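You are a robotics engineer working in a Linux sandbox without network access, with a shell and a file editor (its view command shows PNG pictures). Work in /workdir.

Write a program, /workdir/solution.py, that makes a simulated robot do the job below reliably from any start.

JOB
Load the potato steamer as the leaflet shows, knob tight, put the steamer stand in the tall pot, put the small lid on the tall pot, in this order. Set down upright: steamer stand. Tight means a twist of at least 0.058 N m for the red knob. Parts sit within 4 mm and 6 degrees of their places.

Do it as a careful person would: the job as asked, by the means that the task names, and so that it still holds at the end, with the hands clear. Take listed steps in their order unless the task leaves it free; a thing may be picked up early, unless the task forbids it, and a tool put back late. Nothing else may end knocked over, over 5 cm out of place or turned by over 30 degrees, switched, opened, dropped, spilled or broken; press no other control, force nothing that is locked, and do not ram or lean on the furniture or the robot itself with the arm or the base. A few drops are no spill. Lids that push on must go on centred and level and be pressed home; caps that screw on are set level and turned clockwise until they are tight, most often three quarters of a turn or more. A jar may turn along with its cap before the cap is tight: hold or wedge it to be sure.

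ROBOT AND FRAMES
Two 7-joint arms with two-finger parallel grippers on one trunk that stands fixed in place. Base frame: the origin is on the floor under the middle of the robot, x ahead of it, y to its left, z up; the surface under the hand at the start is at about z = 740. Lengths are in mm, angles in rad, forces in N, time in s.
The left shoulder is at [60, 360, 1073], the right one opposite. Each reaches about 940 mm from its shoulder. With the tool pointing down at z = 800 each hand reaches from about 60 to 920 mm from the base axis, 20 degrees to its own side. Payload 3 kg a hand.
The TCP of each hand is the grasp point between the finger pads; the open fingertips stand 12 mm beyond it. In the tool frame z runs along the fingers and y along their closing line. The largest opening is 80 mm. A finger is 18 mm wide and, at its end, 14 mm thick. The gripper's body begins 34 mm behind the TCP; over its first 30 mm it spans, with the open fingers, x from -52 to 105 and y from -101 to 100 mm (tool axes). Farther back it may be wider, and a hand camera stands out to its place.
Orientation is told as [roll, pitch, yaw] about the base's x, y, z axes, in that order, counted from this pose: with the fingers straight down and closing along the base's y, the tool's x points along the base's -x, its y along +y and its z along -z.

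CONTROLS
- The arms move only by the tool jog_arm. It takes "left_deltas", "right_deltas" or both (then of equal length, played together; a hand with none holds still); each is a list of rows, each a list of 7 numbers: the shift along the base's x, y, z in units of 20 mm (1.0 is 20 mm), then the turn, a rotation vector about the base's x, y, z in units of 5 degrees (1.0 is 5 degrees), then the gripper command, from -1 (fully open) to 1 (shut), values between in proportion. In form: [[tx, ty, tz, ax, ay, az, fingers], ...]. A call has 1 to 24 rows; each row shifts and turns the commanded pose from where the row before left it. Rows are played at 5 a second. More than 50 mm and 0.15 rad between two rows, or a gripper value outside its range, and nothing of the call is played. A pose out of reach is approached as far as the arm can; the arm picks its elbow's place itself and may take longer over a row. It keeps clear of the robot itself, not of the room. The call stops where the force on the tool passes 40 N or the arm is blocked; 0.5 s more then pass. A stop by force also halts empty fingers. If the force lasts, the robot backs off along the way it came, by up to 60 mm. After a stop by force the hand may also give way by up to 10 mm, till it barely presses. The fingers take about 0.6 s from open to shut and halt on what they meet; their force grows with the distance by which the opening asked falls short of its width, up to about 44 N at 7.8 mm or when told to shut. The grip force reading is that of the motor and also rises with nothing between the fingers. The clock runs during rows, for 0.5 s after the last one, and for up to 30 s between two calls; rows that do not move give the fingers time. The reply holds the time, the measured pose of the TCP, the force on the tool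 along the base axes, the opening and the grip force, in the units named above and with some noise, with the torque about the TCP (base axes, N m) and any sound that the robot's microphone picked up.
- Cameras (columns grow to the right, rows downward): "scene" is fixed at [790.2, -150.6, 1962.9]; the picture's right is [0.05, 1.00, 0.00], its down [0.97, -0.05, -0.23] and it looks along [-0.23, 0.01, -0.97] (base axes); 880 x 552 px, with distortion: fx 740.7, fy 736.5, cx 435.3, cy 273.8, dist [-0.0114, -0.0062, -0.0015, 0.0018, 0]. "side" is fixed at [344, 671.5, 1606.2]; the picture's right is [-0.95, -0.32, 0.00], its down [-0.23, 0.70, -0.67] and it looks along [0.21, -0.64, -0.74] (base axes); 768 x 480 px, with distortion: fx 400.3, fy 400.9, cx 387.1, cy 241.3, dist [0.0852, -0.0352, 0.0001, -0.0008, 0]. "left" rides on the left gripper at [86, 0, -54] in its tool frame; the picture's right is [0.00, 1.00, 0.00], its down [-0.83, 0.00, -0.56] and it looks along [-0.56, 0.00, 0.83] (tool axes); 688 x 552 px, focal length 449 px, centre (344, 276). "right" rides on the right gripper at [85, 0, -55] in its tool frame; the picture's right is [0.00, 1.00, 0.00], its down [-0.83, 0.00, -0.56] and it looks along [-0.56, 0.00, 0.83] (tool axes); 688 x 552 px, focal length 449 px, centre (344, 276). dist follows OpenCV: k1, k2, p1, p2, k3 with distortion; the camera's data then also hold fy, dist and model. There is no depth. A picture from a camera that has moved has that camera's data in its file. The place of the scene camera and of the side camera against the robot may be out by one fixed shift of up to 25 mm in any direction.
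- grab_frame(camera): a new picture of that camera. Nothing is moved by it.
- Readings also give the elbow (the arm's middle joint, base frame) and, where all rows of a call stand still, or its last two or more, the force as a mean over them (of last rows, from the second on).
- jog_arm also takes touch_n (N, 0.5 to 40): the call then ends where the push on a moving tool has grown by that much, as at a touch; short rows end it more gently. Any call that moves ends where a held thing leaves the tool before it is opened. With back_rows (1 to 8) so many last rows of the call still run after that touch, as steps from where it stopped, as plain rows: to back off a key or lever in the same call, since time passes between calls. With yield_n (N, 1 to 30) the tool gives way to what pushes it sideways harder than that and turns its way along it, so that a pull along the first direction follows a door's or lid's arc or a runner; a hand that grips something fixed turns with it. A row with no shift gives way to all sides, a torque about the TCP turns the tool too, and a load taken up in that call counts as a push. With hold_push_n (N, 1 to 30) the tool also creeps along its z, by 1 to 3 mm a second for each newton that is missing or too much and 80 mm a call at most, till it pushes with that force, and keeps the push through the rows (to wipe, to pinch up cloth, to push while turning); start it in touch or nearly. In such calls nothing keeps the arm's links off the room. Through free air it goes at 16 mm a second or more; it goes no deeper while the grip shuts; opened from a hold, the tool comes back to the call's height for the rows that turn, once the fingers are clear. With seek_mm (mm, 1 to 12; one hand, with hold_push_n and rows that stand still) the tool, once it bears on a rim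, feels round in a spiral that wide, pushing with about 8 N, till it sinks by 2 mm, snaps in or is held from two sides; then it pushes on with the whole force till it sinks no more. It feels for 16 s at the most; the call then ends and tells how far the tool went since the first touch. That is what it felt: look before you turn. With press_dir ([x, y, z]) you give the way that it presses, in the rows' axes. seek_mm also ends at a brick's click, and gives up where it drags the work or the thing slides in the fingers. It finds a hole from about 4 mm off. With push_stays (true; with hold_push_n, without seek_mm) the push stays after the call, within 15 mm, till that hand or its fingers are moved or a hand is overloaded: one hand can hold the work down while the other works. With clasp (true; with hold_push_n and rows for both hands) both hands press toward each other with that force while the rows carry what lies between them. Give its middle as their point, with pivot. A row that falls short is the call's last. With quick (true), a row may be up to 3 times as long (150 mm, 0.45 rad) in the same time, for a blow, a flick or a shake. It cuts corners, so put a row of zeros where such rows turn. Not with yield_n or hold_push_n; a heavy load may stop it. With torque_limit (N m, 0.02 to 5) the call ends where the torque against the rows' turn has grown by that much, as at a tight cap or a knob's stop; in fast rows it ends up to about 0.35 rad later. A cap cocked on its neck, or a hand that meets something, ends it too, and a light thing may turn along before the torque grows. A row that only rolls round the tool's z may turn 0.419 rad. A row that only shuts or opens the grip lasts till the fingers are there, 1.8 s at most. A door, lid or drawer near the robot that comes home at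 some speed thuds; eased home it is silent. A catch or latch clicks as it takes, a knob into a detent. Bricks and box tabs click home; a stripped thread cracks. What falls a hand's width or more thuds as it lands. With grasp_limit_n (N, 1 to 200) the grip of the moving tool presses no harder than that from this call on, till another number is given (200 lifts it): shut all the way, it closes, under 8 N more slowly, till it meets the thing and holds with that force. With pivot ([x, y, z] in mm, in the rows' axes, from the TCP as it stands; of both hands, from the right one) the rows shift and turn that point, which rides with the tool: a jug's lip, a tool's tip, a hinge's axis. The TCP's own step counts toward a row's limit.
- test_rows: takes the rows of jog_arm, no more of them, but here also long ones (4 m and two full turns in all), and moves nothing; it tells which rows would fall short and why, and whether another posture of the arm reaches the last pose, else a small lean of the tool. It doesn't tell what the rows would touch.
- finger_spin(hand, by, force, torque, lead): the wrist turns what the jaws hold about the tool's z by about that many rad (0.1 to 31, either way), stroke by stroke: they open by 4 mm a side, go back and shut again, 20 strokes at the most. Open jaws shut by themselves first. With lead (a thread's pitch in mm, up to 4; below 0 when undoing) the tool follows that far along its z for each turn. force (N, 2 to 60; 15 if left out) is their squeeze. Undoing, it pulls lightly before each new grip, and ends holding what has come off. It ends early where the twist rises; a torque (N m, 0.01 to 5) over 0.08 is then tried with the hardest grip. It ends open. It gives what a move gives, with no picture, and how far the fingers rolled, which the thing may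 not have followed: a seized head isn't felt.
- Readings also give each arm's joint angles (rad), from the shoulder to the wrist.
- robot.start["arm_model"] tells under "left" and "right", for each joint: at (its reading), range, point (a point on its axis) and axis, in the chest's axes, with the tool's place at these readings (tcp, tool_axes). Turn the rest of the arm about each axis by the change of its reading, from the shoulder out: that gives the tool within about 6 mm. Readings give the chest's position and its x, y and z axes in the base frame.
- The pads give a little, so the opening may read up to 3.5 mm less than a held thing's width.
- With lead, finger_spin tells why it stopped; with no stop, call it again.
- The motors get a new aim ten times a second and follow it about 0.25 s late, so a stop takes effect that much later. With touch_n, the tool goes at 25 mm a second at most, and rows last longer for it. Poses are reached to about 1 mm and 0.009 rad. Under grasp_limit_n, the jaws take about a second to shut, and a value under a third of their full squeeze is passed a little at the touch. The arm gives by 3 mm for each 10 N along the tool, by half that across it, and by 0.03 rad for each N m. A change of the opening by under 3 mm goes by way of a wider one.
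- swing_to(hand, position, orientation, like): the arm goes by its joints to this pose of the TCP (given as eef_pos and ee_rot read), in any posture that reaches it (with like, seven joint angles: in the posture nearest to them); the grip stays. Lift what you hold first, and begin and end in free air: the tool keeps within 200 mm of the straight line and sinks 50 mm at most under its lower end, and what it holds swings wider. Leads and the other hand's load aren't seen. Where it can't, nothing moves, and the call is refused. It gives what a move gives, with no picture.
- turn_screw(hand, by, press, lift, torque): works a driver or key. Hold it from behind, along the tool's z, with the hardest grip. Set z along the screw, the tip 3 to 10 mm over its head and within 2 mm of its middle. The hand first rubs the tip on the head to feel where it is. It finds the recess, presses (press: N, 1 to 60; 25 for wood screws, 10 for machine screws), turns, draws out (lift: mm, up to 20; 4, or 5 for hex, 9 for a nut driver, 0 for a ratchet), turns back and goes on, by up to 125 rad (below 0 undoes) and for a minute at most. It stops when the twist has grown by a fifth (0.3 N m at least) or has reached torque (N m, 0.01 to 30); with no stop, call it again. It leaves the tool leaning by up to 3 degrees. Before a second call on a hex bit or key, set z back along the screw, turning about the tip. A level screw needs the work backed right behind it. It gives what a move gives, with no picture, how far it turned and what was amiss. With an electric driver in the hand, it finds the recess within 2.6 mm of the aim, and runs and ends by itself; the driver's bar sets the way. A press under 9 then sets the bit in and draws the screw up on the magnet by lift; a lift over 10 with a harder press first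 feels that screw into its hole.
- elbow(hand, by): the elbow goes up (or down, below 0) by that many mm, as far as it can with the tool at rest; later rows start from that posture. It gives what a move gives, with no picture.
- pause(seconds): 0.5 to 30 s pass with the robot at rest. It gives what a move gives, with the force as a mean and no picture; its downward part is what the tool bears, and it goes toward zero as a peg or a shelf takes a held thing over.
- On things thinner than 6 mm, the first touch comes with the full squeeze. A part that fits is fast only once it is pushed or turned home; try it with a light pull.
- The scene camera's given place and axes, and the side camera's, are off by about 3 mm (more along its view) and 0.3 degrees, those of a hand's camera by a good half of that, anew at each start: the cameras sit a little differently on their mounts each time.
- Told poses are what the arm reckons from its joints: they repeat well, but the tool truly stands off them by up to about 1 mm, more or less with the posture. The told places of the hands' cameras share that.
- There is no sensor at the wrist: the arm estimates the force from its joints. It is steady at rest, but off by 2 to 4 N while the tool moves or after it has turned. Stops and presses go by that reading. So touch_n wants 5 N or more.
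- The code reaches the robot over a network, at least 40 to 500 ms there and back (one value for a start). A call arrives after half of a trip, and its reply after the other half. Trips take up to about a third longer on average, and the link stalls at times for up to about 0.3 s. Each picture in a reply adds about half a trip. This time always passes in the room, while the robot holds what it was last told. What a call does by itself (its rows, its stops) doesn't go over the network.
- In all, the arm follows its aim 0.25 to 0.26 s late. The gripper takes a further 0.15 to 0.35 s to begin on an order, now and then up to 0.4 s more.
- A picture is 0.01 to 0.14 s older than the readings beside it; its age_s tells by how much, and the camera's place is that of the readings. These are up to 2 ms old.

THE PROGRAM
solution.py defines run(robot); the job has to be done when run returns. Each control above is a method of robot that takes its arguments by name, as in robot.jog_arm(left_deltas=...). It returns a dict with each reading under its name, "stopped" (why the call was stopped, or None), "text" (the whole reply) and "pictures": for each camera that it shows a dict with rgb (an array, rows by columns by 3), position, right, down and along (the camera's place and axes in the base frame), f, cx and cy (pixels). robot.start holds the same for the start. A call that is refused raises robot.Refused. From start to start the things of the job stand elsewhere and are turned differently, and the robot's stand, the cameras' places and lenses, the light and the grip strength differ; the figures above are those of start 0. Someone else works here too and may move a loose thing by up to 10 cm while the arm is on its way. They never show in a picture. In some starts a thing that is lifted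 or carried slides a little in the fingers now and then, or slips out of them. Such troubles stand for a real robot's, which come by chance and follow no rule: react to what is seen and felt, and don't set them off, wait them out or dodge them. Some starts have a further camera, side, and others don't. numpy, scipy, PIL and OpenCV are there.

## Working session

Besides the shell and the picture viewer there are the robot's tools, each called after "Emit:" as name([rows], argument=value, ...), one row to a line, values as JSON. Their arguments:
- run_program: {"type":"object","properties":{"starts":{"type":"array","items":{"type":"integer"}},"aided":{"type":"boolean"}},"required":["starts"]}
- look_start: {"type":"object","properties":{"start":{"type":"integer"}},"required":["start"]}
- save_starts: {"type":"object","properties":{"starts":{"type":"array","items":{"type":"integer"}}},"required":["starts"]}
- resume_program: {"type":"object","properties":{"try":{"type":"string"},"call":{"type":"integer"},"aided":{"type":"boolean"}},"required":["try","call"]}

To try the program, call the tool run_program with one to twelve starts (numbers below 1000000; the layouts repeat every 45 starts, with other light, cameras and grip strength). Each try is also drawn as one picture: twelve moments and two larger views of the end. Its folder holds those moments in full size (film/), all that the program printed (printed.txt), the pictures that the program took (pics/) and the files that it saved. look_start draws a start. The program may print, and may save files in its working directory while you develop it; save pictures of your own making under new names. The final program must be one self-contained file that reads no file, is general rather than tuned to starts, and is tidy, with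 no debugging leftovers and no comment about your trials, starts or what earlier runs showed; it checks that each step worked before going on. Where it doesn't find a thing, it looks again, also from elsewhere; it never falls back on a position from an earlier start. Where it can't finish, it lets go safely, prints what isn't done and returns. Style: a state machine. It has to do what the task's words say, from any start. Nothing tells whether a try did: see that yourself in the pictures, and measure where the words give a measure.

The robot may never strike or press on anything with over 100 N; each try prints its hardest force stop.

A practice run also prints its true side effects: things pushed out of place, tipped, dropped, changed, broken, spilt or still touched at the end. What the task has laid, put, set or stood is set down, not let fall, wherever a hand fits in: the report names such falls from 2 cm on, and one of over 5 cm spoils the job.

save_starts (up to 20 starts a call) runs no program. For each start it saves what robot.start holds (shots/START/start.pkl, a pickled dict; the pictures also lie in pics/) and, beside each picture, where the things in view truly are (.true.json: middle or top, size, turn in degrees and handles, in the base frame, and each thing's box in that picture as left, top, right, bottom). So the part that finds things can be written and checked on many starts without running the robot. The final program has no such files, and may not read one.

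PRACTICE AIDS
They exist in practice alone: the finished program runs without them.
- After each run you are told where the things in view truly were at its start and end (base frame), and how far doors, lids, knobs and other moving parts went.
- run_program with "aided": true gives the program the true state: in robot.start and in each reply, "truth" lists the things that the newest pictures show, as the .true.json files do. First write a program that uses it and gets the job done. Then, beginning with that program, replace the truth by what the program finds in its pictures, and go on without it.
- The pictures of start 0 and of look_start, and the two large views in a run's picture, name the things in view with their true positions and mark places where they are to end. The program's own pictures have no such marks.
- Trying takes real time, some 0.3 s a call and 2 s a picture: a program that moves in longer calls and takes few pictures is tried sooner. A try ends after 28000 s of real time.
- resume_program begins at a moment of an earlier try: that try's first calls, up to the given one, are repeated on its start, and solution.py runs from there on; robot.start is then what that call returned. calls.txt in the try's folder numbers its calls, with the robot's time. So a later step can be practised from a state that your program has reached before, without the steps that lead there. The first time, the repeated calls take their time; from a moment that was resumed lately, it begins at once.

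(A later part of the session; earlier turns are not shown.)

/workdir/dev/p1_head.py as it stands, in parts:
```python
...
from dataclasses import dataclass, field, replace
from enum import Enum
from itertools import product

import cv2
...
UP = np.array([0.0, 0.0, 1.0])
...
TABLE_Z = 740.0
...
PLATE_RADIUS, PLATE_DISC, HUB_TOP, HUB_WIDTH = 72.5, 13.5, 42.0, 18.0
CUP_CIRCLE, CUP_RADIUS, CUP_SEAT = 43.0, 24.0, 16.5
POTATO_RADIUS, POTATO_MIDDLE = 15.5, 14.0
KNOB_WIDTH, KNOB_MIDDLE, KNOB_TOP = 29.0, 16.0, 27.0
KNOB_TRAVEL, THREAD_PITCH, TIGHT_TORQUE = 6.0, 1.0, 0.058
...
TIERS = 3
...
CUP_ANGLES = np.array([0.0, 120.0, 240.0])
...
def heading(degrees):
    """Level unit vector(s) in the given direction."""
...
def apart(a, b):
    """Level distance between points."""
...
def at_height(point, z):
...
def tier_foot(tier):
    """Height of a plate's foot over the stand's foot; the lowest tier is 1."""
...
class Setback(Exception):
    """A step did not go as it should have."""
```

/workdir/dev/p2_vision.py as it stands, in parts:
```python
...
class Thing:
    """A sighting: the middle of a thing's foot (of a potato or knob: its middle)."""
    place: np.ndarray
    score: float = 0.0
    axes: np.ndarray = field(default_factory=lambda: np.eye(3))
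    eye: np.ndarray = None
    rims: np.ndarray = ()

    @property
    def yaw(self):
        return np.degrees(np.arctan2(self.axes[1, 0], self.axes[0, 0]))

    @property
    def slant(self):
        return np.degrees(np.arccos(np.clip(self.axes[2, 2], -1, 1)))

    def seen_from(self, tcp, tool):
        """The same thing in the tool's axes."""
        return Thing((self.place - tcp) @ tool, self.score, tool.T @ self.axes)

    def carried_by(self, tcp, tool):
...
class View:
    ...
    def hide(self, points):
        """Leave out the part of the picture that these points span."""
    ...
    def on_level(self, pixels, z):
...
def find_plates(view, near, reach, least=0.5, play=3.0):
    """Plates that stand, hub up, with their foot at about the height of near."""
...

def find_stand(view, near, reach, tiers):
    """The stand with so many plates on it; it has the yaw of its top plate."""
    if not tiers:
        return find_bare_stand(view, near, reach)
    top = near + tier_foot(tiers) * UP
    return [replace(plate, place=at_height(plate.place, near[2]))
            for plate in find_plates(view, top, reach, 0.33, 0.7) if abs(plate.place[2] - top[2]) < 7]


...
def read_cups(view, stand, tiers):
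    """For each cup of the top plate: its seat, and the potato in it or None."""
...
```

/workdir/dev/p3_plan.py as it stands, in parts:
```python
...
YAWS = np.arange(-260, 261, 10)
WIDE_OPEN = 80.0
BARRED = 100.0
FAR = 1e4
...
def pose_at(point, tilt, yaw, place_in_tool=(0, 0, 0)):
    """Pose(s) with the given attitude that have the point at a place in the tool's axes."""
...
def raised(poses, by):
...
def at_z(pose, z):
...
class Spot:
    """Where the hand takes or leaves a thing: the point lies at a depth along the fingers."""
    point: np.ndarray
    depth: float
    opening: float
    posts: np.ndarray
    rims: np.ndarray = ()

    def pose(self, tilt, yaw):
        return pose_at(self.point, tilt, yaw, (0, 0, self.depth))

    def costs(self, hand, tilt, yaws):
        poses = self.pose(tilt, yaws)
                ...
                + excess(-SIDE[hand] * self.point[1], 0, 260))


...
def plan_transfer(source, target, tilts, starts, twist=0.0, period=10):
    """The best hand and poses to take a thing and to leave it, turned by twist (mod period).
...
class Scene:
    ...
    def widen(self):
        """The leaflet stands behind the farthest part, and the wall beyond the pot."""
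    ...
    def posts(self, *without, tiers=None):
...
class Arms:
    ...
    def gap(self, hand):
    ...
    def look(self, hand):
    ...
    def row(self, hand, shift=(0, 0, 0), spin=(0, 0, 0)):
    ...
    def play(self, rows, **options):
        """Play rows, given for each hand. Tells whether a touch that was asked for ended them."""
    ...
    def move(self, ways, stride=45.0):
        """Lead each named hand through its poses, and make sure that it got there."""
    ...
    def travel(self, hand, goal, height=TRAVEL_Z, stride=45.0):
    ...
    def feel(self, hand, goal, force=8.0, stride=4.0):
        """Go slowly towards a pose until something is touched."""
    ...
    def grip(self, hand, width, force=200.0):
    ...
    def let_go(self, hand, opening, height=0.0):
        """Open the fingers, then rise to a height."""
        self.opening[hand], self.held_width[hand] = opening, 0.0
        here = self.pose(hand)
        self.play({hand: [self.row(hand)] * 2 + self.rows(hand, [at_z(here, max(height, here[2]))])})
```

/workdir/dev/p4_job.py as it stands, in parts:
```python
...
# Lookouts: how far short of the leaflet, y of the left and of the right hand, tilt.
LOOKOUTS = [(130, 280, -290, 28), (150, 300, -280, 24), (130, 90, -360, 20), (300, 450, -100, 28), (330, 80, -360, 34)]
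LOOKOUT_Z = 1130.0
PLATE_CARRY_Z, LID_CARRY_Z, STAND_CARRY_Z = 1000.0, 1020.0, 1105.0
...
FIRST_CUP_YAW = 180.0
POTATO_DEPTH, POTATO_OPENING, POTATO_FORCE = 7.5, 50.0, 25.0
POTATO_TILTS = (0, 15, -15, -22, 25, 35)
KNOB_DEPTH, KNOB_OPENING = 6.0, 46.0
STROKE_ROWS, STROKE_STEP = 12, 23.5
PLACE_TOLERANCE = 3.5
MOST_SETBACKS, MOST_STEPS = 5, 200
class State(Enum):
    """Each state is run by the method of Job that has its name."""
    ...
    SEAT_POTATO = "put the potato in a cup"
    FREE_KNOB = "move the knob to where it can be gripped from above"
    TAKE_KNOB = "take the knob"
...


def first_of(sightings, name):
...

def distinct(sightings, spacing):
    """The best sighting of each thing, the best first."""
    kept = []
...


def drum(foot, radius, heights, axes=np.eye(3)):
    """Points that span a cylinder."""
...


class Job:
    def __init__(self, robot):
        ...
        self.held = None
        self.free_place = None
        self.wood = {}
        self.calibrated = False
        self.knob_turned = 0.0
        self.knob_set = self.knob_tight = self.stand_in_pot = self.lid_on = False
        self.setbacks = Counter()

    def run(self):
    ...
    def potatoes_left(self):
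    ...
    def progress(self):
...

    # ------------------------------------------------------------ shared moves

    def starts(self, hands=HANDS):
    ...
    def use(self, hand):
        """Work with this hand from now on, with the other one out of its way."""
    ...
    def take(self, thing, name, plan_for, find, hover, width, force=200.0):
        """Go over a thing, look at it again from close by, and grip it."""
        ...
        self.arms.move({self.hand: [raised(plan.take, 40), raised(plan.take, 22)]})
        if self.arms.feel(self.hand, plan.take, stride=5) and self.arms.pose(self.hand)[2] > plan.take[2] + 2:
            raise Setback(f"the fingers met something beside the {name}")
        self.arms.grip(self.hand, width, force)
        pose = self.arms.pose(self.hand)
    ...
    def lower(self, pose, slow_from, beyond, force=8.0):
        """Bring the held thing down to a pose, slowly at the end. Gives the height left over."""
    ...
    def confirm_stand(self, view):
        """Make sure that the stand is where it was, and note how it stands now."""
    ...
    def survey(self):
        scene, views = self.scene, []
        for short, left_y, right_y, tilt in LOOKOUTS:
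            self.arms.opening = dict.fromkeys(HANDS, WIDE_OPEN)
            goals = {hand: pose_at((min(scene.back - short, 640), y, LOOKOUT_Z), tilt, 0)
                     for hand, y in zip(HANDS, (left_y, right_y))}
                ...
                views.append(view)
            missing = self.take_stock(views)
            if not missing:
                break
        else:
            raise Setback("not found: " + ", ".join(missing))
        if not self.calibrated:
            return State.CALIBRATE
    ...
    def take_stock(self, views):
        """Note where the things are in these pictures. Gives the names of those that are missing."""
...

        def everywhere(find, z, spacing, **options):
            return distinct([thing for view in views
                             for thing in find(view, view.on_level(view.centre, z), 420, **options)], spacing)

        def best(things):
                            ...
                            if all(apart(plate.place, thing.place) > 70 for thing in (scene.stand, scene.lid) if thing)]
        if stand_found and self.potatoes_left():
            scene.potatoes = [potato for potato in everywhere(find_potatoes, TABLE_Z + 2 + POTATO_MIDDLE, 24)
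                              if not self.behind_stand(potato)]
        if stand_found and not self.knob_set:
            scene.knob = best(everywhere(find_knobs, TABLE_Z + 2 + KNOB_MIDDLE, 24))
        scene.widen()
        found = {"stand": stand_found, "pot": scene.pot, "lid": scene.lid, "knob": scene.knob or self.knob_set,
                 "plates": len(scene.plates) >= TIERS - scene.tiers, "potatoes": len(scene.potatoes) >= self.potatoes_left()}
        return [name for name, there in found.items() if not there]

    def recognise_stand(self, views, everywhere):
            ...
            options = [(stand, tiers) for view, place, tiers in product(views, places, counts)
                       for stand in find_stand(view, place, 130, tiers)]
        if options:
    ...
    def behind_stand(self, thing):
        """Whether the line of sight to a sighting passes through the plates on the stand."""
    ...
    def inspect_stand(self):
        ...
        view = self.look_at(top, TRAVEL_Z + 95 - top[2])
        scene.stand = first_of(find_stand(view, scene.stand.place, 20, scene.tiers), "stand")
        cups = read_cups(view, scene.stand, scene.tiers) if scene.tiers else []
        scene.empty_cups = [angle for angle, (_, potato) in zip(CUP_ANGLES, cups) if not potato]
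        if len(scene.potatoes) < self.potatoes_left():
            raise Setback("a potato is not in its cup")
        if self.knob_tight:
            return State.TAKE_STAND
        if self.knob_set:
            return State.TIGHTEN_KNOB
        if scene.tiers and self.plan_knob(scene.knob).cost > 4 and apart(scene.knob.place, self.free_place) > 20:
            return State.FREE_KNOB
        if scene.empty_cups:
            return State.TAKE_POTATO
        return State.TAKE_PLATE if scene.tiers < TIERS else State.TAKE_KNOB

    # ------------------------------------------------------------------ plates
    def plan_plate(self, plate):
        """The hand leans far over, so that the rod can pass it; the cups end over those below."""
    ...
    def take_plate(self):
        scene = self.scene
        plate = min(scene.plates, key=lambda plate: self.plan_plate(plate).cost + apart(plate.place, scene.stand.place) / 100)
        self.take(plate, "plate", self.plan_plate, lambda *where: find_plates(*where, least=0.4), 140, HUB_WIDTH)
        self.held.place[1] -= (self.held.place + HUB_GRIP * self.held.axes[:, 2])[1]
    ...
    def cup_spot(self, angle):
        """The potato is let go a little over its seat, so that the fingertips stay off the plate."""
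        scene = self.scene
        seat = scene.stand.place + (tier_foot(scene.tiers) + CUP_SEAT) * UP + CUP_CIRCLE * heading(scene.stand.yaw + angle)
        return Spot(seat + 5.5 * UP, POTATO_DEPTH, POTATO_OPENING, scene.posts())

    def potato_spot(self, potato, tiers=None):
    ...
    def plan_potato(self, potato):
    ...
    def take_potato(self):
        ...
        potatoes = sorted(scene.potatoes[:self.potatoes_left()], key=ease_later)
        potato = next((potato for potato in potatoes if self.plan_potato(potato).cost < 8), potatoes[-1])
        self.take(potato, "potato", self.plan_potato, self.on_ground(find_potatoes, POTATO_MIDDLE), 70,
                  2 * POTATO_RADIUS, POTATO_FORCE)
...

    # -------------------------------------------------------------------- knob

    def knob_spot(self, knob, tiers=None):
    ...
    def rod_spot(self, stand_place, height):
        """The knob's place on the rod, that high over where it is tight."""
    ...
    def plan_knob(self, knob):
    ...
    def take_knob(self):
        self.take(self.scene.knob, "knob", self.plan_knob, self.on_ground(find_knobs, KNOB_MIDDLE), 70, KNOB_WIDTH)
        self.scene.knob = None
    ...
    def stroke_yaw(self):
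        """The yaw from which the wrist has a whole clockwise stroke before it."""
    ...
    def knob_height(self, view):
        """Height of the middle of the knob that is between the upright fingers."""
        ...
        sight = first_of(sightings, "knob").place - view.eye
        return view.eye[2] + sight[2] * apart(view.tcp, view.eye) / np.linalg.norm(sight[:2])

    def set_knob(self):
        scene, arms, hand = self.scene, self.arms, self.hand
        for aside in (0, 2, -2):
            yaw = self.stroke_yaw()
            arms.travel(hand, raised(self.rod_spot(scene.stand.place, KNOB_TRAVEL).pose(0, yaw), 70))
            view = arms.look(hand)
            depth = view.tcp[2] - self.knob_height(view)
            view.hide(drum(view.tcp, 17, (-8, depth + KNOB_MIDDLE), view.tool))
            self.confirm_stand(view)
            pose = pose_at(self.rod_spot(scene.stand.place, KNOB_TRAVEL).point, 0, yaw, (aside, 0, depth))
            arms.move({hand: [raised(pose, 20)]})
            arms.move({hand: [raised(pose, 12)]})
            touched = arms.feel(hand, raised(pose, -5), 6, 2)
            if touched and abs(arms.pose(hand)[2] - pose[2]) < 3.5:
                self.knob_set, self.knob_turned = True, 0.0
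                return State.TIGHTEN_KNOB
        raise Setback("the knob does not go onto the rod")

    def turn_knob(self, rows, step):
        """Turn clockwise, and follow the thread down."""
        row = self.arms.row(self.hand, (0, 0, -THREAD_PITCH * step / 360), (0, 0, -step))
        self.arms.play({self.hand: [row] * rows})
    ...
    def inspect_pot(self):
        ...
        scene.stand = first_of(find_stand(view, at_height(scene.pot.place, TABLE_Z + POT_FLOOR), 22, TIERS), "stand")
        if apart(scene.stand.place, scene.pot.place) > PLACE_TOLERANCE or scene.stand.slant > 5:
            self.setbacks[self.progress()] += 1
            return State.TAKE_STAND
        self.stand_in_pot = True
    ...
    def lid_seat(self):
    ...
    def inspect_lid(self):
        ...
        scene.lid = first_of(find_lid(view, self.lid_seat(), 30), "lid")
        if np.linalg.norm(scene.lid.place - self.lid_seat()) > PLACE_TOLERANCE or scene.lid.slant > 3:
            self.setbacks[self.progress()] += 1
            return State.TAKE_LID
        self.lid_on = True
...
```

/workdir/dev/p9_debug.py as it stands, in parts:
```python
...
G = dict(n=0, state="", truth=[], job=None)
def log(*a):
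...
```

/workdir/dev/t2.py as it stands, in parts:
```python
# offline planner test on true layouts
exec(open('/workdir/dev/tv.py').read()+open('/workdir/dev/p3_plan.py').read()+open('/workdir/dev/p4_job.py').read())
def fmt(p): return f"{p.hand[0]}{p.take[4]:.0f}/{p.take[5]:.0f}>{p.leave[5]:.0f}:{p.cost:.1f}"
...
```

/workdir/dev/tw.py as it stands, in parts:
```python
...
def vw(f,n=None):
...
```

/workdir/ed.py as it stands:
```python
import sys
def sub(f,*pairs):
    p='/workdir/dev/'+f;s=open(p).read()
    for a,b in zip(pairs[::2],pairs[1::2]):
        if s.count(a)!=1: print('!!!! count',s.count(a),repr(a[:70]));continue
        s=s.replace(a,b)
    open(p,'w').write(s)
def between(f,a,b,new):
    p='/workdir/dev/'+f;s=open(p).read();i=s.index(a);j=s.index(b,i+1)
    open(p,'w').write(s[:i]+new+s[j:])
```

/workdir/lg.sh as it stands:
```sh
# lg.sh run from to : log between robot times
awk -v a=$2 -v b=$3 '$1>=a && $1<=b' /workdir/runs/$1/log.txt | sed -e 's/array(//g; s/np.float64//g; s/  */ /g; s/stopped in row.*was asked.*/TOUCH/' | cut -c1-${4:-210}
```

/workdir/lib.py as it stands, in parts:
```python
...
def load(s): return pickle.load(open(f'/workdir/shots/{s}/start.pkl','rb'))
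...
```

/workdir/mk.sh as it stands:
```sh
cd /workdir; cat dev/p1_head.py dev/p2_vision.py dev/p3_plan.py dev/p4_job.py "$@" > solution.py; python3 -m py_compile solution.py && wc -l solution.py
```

```bash
cd /workdir && python3 - <<'E'
from ed import *
sub('p1_head.py',"from enum import Enum\n","from enum import Enum\nfrom functools import lru_cache\n",
"KNOB_WIDTH, KNOB_MIDDLE, KNOB_TOP = 29.0, 16.0, 27.0","KNOB_WIDTH, KNOB_MIDDLE, KNOB_OUTLINE_MIDDLE = 29.0, 16.0, 13.3")
sub('p2_vision.py',"def find_stand(view, near, reach, tiers):","def find_stand(view, near, reach, tiers, least=0.4):",
"find_plates(view, top, reach, 0.33, 0.7)","find_plates(view, top, reach, least, 0.7)")
sub('p3_plan.py','''        """Open the fingers, then rise to a height."""
        self.opening[hand], self.held_width[hand] = opening, 0.0
        here = self.pose(hand)
        self.play({hand: [self.row(hand)] * 2 + self.rows(hand, [at_z(here, max(height, here[2]))])})
''','''        """Open the fingers, at first only so far that they still guide the thing; then rise to a height."""
        rows, here = [], self.pose(hand)
        if height and self.held_width[hand]:
            self.opening[hand] = self.gap(hand) + 3.3
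            rows = [self.row(hand)] * 6
        self.opening[hand], self.held_width[hand] = opening, 0.0
        self.play({hand: rows + [self.row(hand)] * 3 + self.rows(hand, [at_z(here, max(height, here[2]))])})
''')
sub('p4_job.py',
"LOOKOUTS = [(130, 280, -290, 28), (150, 300, -280, 24), (130, 90, -360, 20), (300, 450, -100, 28), (330, 80, -360, 34)]\nLOOKOUT_Z = 1130.0",
"""LOOKOUTS = [(290, 370, -100, 28), (290, 90, -350, 28), (150, 90, -350, 18), (150, 370, -110, 18),
            (260, 230, -230, 28), (130, 240, -220, 22), (330, 480, 0, 30), (200, 0, -360, 30)]
LEAST_LOOKOUTS, LOOKOUT_Z = 4, 1130.0""",
'''    FREE_KNOB = "move''','''    CENTRE_POTATO = "shift a potato to the middle of its cup"
    FREE_KNOB = "move''',
"PLACE_TOLERANCE = 3.5","PLACE_TOLERANCE = 2.8",
"KNOB_DEPTH, KNOB_OPENING = 6.0, 46.0","""KNOB_DEPTH, KNOB_OPENING = 6.0, 46.0
KNOB_SEARCH = [(0, 0), (-1.8, 0), (1.8, 0), (-0.9, 1.6), (0.9, -1.6), (0.9, 1.6), (-0.9, -1.6),
               (-3.6, 0), (3.6, 0), (-2.7, 1.6), (2.7, -1.6), (2.7, 1.6), (-2.7, -1.6)]""",
"        self.setbacks = Counter()\n","        self.setbacks, self.touch_ups = Counter(), Counter()\n",
"        self.free_place = None\n","        self.free_place = None\n        self.stray = None\n",
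"""        if self.arms.feel(self.hand, plan.take, stride=5) and self.arms.pose(self.hand)[2] > plan.take[2] + 2:
""","""        self.arms.feel(self.hand, plan.take, stride=5)
        if self.arms.pose(self.hand)[2] > plan.take[2] + 2.5:
""",
"""        for short, left_y, right_y, tilt in LOOKOUTS:
""","""        for count, (short, left_y, right_y, tilt) in enumerate(LOOKOUTS, 1):
""",
"min(scene.back - short, 640)","np.clip(scene.back - short, 400, 670)",
"            if not missing:\n","            if count >= LEAST_LOOKOUTS and not missing:\n",
'''        def everywhere(find, z, spacing, **options):
            return distinct([thing for view in views
                             for thing in find(view, view.on_level(view.centre, z), 420, **options)], spacing)
''','''        def everywhere(find, z, spacing):
            return distinct([thing for view in views for thing in all_in(view, find, z)], spacing)
''',
'''        if stand_found and self.potatoes_left():
            scene.potatoes = [potato for potato in everywhere(find_potatoes, TABLE_Z + 2 + POTATO_MIDDLE, 24)
                              if not self.behind_stand(potato)]
''','''        scene.widen()
        if stand_found and self.potatoes_left():
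            scene.potatoes = [potato for potato in everywhere(find_potatoes, TABLE_Z + 2 + POTATO_MIDDLE, 24)
                              if potato.place[0] < scene.back + 60 and not self.behind_stand(potato)]
''',
"for stand in find_stand(view, place, 130, tiers)]","for stand in find_stand(view, place, 130, tiers, 0.5)]",
'''        scene.stand = first_of(find_stand(view, scene.stand.place, 20, scene.tiers), "stand")
        cups = read_cups(view, scene.stand, scene.tiers) if scene.tiers else []
        scene.empty_cups = [angle for angle, (_, potato) in zip(CUP_ANGLES, cups) if not potato]
        if len(scene.potatoes) < self.potatoes_left():
            raise Setback("a potato is not in its cup")
        if self.knob_tight:
            return State.TAKE_STAND
        if self.knob_set:
            return State.TIGHTEN_KNOB
        if scene.tiers and self.plan_knob(scene.knob).cost > 4 and apart(scene.knob.place, self.free_place) > 20:
            return State.FREE_KNOB
        if scene.empty_cups:
            return State.TAKE_POTATO
        return State.TAKE_PLATE if scene.tiers < TIERS else State.TAKE_KNOB
''','''        scene.stand = first_of(find_stand(view, scene.stand.place, 30, scene.tiers, 0.55), "stand")
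        cups = dict(zip(CUP_ANGLES, read_cups(view, scene.stand, scene.tiers) if scene.tiers else []))
        scene.empty_cups = [angle for angle, (_, potato) in cups.items() if not potato]
        if len(scene.potatoes) < self.potatoes_left():
            raise Setback("a potato is not in its cup")
        for angle, (seat, potato) in cups.items():
            if potato and apart(potato.place, seat) > PLACE_TOLERANCE and self.may_touch_up():
                self.stray = angle, potato
                return State.CENTRE_POTATO
        if scene.tiers and scene.knob and self.plan_knob(scene.knob).cost > 4 and apart(scene.knob.place, self.free_place) > 20:
            return State.FREE_KNOB
        if scene.empty_cups:
            return State.TAKE_POTATO
        if scene.tiers < TIERS:
            return State.TAKE_PLATE
        if not self.knob_set:
            return State.TAKE_KNOB
        return State.TAKE_STAND if self.knob_tight else State.TIGHTEN_KNOB
''',
'''    # ------------------------------------------------------------ shared moves
''','''    def may_touch_up(self):
        """A thing that is a little off its place is set right twice at the most."""
        self.touch_ups[self.progress()] += 1
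        return self.touch_ups[self.progress()] <= 2

    # ------------------------------------------------------------ shared moves
''',
'''    # -------------------------------------------------------------------- knob
''','''    def centre_potato(self):
        angle, potato = self.stray
        cup = self.cup_spot(angle)
        plan = plan_transfer(replace(cup, point=at_height(potato.place, cup.point[2])), cup, POTATO_TILTS, self.starts(), period=1000)
        if plan.cost < BARRED:
            self.plan = plan
            self.use(plan.hand)
            self.arms.opening[self.hand] = plan.opening
            self.arms.travel(self.hand, raised(plan.take, 30))
            if self.lower(plan.take, 15, 0) < 3:
                self.arms.grip(self.hand, 2 * POTATO_RADIUS, NUDGE_FORCE)
                self.arms.move({self.hand: [plan.leave]}, 1.5)
            self.let_go()
        return State.INSPECT_STAND

    # -------------------------------------------------------------------- knob
''',
"POTATO_DEPTH, POTATO_OPENING, POTATO_FORCE = 7.5, 50.0, 25.0","POTATO_DEPTH, POTATO_OPENING, POTATO_FORCE, NUDGE_FORCE = 7.5, 50.0, 25.0, 8.0",
'''        return view.eye[2] + sight[2] * apart(view.tcp, view.eye) / np.linalg.norm(sight[:2])
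''','''        outline = view.eye[2] + sight[2] * apart(view.tcp, view.eye) / np.linalg.norm(sight[:2])
        return outline + KNOB_MIDDLE - KNOB_OUTLINE_MIDDLE
''',
'''        if apart(scene.stand.place, scene.pot.place) > PLACE_TOLERANCE or scene.stand.slant > 5:
            self.setbacks[self.progress()] += 1
''','''        if (apart(scene.stand.place, scene.pot.place) > PLACE_TOLERANCE or scene.stand.slant > 5) and self.may_touch_up():
''',
'''        if np.linalg.norm(scene.lid.place - self.lid_seat()) > PLACE_TOLERANCE or scene.lid.slant > 3:
            self.setbacks[self.progress()] += 1
''','''        if (np.linalg.norm(scene.lid.place - self.lid_seat()) > PLACE_TOLERANCE or scene.lid.slant > 3) and self.may_touch_up():
''',
)
between('p4_job.py','def distinct(','def drum(','''@lru_cache(maxsize=128)
def all_in(view, find, z):
    """What a finder makes out anywhere in a picture, on one level."""
    return find(view, view.on_level(view.centre, z), 420)


def distinct(sightings, spacing):
    """The best sighting of each thing; first those that the most pictures agree on."""
    kept = []
    for thing in sorted(sightings, key=lambda thing: -thing.score):
        same = [other for other in kept if apart(thing.place, other.place) <= spacing]
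        if not same:
            kept.append(replace(thing))
        elif apart(thing.place, same[0].place) < 12:
            same[0].score += thing.score
    return sorted(kept, key=lambda thing: -thing.score)


''')
between('p4_job.py','    def set_knob(','    def turn_knob(','''    def set_knob(self):
        """Set the knob down, and hop round a little while it lands on the rod's top."""
        scene, arms, hand = self.scene, self.arms, self.hand
        yaw = self.stroke_yaw()
        arms.travel(hand, raised(self.rod_spot(scene.stand.place, KNOB_TRAVEL).pose(0, yaw), 70))
        view = arms.look(hand)
        depth = view.tcp[2] - self.knob_height(view)
        view.hide(drum(view.tcp, 17, (-8, depth + KNOB_MIDDLE), view.tool))
        self.confirm_stand(view)
        for aside in KNOB_SEARCH:
            pose = pose_at(self.rod_spot(scene.stand.place, KNOB_TRAVEL).point, 0, yaw, (*aside, depth))
            arms.move({hand: [raised(pose, 18)]})
            arms.move({hand: [raised(pose, 12)]})
            if not arms.feel(hand, raised(pose, -7), 6, 2):
                break
            if abs(arms.pose(hand)[2] - pose[2]) < 3.5:
                self.knob_set, self.knob_turned = True, 0.0
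                return State.TIGHTEN_KNOB
        raise Setback("the knob does not go onto the rod")

''')
# potato release height by tilt
sub('p3_plan.py','''    """Where the hand takes or leaves a thing: the point lies at a depth along the fingers."""
''','''    """Where the hand takes or leaves a thing.

    The point lies at a depth along the fingers, or under it if the fingertips would pass the floor.
    """
''','''    rims: np.ndarray = ()

    def pose(self, tilt, yaw):
        return pose_at(self.point, tilt, yaw, (0, 0, self.depth))
''','''    rims: np.ndarray = ()
    floor: float = 0.0

    def pose(self, tilt, yaw):
        tips = (FINGERTIP - self.depth, FINGER_WIDTH / 2) @ heading(abs(tilt))[:2]
        return raised(pose_at(self.point, tilt, yaw, (0, 0, self.depth)), max(self.floor + tips - self.point[2], 0))
''',"WIDE_OPEN = 80.0\n","WIDE_OPEN, FINGERTIP, FINGER_WIDTH = 80.0, 12.0, 18.0\n")
sub('p4_job.py','''        seat = scene.stand.place + (tier_foot(scene.tiers) + CUP_SEAT) * UP + CUP_CIRCLE * heading(scene.stand.yaw + angle)
        return Spot(seat + 5.5 * UP, POTATO_DEPTH, POTATO_OPENING, scene.posts())
''','''        foot = scene.stand.place + tier_foot(scene.tiers) * UP
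        seat = foot + (CUP_SEAT + 0.5) * UP + CUP_CIRCLE * heading(scene.stand.yaw + angle)
        return Spot(seat, POTATO_DEPTH, POTATO_OPENING, scene.posts(), floor=foot[2] + PLATE_DISC + 1)
''')
E
cat >> dev/p9_debug.py <<'E'

def enc(x):
    if isinstance(x, (Thing, Plan, Scene)): return ("@", type(x).__name__, {k: enc(v) for k, v in vars(x).items()})
    if type(x) in (list, tuple): return type(x)(enc(v) for v in x)
    return x
def dec(x):
    if type(x) is tuple and len(x) == 3 and isinstance(x[0], str) and x[0] == "@":
        o = object.__new__(globals()[x[1]]); vars(o).update({k: dec(v) for k, v in x[2].items()}); return o
    if type(x) in (list, tuple): return type(x)(dec(v) for v in x)
    return x
class Counting:
    def __init__(self, r): self._r = r
    def __getattr__(self, k):
        a = getattr(self._r, k)
        if k in ("start", "Refused"): return a
        def f(*p, **q): G["calls"] += 1; return a(*p, **q)
        return f
G["calls"] = 0; STATES = []; RESUME = None
_st2 = Job.step
def st2(self, state):
    global RESUME
    if RESUME:
        S = RESUME; RESUME = None; state = State[S["state"]]; G["calls"] = S["calls"]; G["n"] = S["n"]
        vars(self).update({k: dec(v) for k, v in S["job"].items()}); vars(self.arms).update(S["arms"]); self.arms.scene = self.scene
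    STATES.append(pickle.dumps(dict(state=state.name, calls=G["calls"], n=G["n"], t=self.arms.readings["t"], job={k: enc(v) for k, v in vars(self).items() if k not in ("robot", "arms")},
                       arms={k: v for k, v in vars(self.arms).items() if k not in ("robot", "scene", "readings")})))
    pickle.dump(STATES, open("states.pkl", "wb"))
    try: return _st2(self, state)
    except Exception: log("!! CRASH", traceback.format_exc()); raise
Job.step = st2
def run(robot): Job(Counting(robot)).run()
E
cat > resume.py <<'E'
# resume.py run STATE [k] [extra files] : build solution.py that resumes at the k-th entry of STATE
import sys,pickle,base64,os
S=[b for b in pickle.load(open(f'/workdir/runs/{sys.argv[1]}/states.pkl','rb')) if pickle.loads(b)['state']==sys.argv[2]][int(sys.argv[3])]
open('/workdir/dev/p9_resume.py','w').write(f"import base64\nRESUME=pickle.loads(base64.b64decode({base64.b64encode(S)!r}))\n")
os.system('sh /workdir/mk.sh dev/p9_debug.py dev/p9_resume.py '+' '.join(sys.argv[4:]));s=pickle.loads(S);print('call',s['calls'],'t',s['t'])
E
cat > dev/t6.py <<'E'
exec(open('/workdir/dev/tw.py').read())
class R: start=load(4)
j=Job(R);V=[]
for n in range(6):
    V.append(vw('012_start4',n))
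    if n%2: t=time.time();print(j.take_stock(V),j.scene.back,time.time()-t)
print([(p.place[:2].round(),round(p.score,1)) for p in j.scene.potatoes])
E
python3 dev/t6.py | sed -e 's/array(//g; s/np.float64//g; s/  */ /g'; head -3 dev/tv.py; python3 dev/t2.py 0 2 3 9 27
```

```text
['stand', 'knob', 'plates', 'potatoes'] 590.0 2.2412261962890625
['stand', 'knob', 'plates', 'potatoes'] 590.0 1.838338851928711
[] 802.485756388413 5.777002811431885
[([511., -72.]), (4.5)), ([435., 26.]), (4.0)), ([535., 38.]), (4.0)), ([363., 17.]), (3.9)), ([ 458., -179.]), (3.6)), ([ 511., -124.]), (3.6)), ([ 404., -134.]), (3.6)), ([ 355., -190.]), (2.9)), ([374., 125.]), (2.3))]
import sys,time;sys.path.insert(0,'/workdir')
from lib import *
exec(open('/workdir/dev/p1_head.py').read()+open('/workdir/dev/p2_vision.py').read())
0: K r0/-20>-20:1.0 | P l45/50>57:0.1 l15:0.7 l35:3.6 r15:0.7 | P l45/-10>50:0.1 r15:0.6 l15:0.6 r35:0.9 | P l45/-10>52:0.1 r25:0.7 l15:0.7 r25:0.7 | S r8/0>0:0.2 L r10/0>0:0.2 7s
2: K r0/0>0:102.8 F l32/0>0:2.2 | P l45/0>-60:0.1 r15:1.8 l25:1.1 r15:1.3 | P l45/30>-30:0.1 r35:1.0 l25:0.6 l25:0.8 | P l45/0>-60:0.1 r35:0.8 l25:0.7 l15:0.7 | S r8/0>0:0.4 L r10/10>10:0.2 5s
3: K l0/0>0:1.4 | P l45/20>78:0.3 r25:3.5 r15:0.8 r15:0.9 | P l45/20>78:0.2 r15:0.8 r25:0.9 r15:0.8 | P l45/80>-134:0.7 r15:0.6 r15:0.6 r15:1.3 | S r0/0>0:0.0 L r-10/60>60:0.4 5s
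9: K r0/-40>-30:1.7 | P l45/0>-59:0.1 r35:1.7 r25:0.8 r25:1.0 | P l45/-30>-59:0.1 l25:0.7 l15:0.6 r35:0.9 | P l45/-10>43:0.1 l25:0.7 l15:0.7 l25:0.9 | S r8/0>0:0.3 L r10/10>10:0.3 5s
27: K l0/0>0:1.9 | P l45/20>82:0.2 l25:0.8 r-22:2.1 l35:4.4 | P l42/-80>-138:0.4 r25:0.9 l-22:0.8 r-22:1.4 | P l45/20>82:0.2 l15:0.7 l-15:0.9 r-22:1.5 | S r-22/50>60:1.1 L r-10/30>40:0.5 5s
```

```bash
cd /workdir && python3 - <<'E'
from ed import *
sub('p4_job.py','''            missing = self.take_stock(views)
            if count >= LEAST_LOOKOUTS and not missing:
                break
        else:
            raise Setback("not found: " + ", ".join(missing))
''','''            if count >= LEAST_LOOKOUTS or not self.calibrated:
                missing = self.take_stock(views)
            if count >= LEAST_LOOKOUTS and not missing:
                break
        if {"stand", "pot", "lid"} & set(missing):
            raise Setback("not found: " + ", ".join(missing))
''',
'''        scene.empty_cups = [angle for angle, (_, potato) in cups.items() if not potato]
        if len(scene.potatoes) < self.potatoes_left():
            raise Setback("a potato is not in its cup")
''','''        expected, scene.empty_cups = scene.empty_cups, [angle for angle, (_, potato) in cups.items() if not potato]
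        if len(scene.empty_cups) > len(expected):
            raise Setback("a potato is not in its cup")
''',
'''        plate = min(scene.plates, key=lambda plate: self.plan_plate(plate).cost + apart(plate.place, scene.stand.place) / 100)
''','''        scene.plates.sort(key=lambda plate: self.plan_plate(plate).cost + apart(plate.place, scene.stand.place) / 100)
        plate = first_of(scene.plates, "plate")
''',
'''        potato = next((potato for potato in potatoes if self.plan_potato(potato).cost < 8), potatoes[-1])
''','''        easiest = first_of(potatoes[::-1], "potato")
        potato = next((potato for potato in potatoes if self.plan_potato(potato).cost < 8), easiest)
''',
'''        self.take(self.scene.knob, "knob", self.plan_knob,''','''        if not self.scene.knob:
            raise Setback("the knob is not to be seen")
        self.take(self.scene.knob, "knob", self.plan_knob,''')
sub('p9_debug.py','def enc(x):','''_lg = Job.let_go
def lg(self, *a):
    if G["state"] in ("LOWER_STAND", "SET_LID") or (G["state"] in ("SEAT_POTATO", "THREAD_PLATE") and len(self.scene.empty_cups) < 2): self.arms.look(self.hand)
    if G["state"] == "TIGHTEN_KNOB":
        self.arms.play({self.hand: [self.arms.row(self.hand)] * 6}); self.arms.let_go(self.hand, 46); self.arms.play({self.hand: [self.arms.row(self.hand)] * 6})
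    _lg(self, *a)
Job.let_go = lg
def enc(x):''')
E
sh mk.sh dev/p9_debug.py
```

```text
1611 solution.py
```

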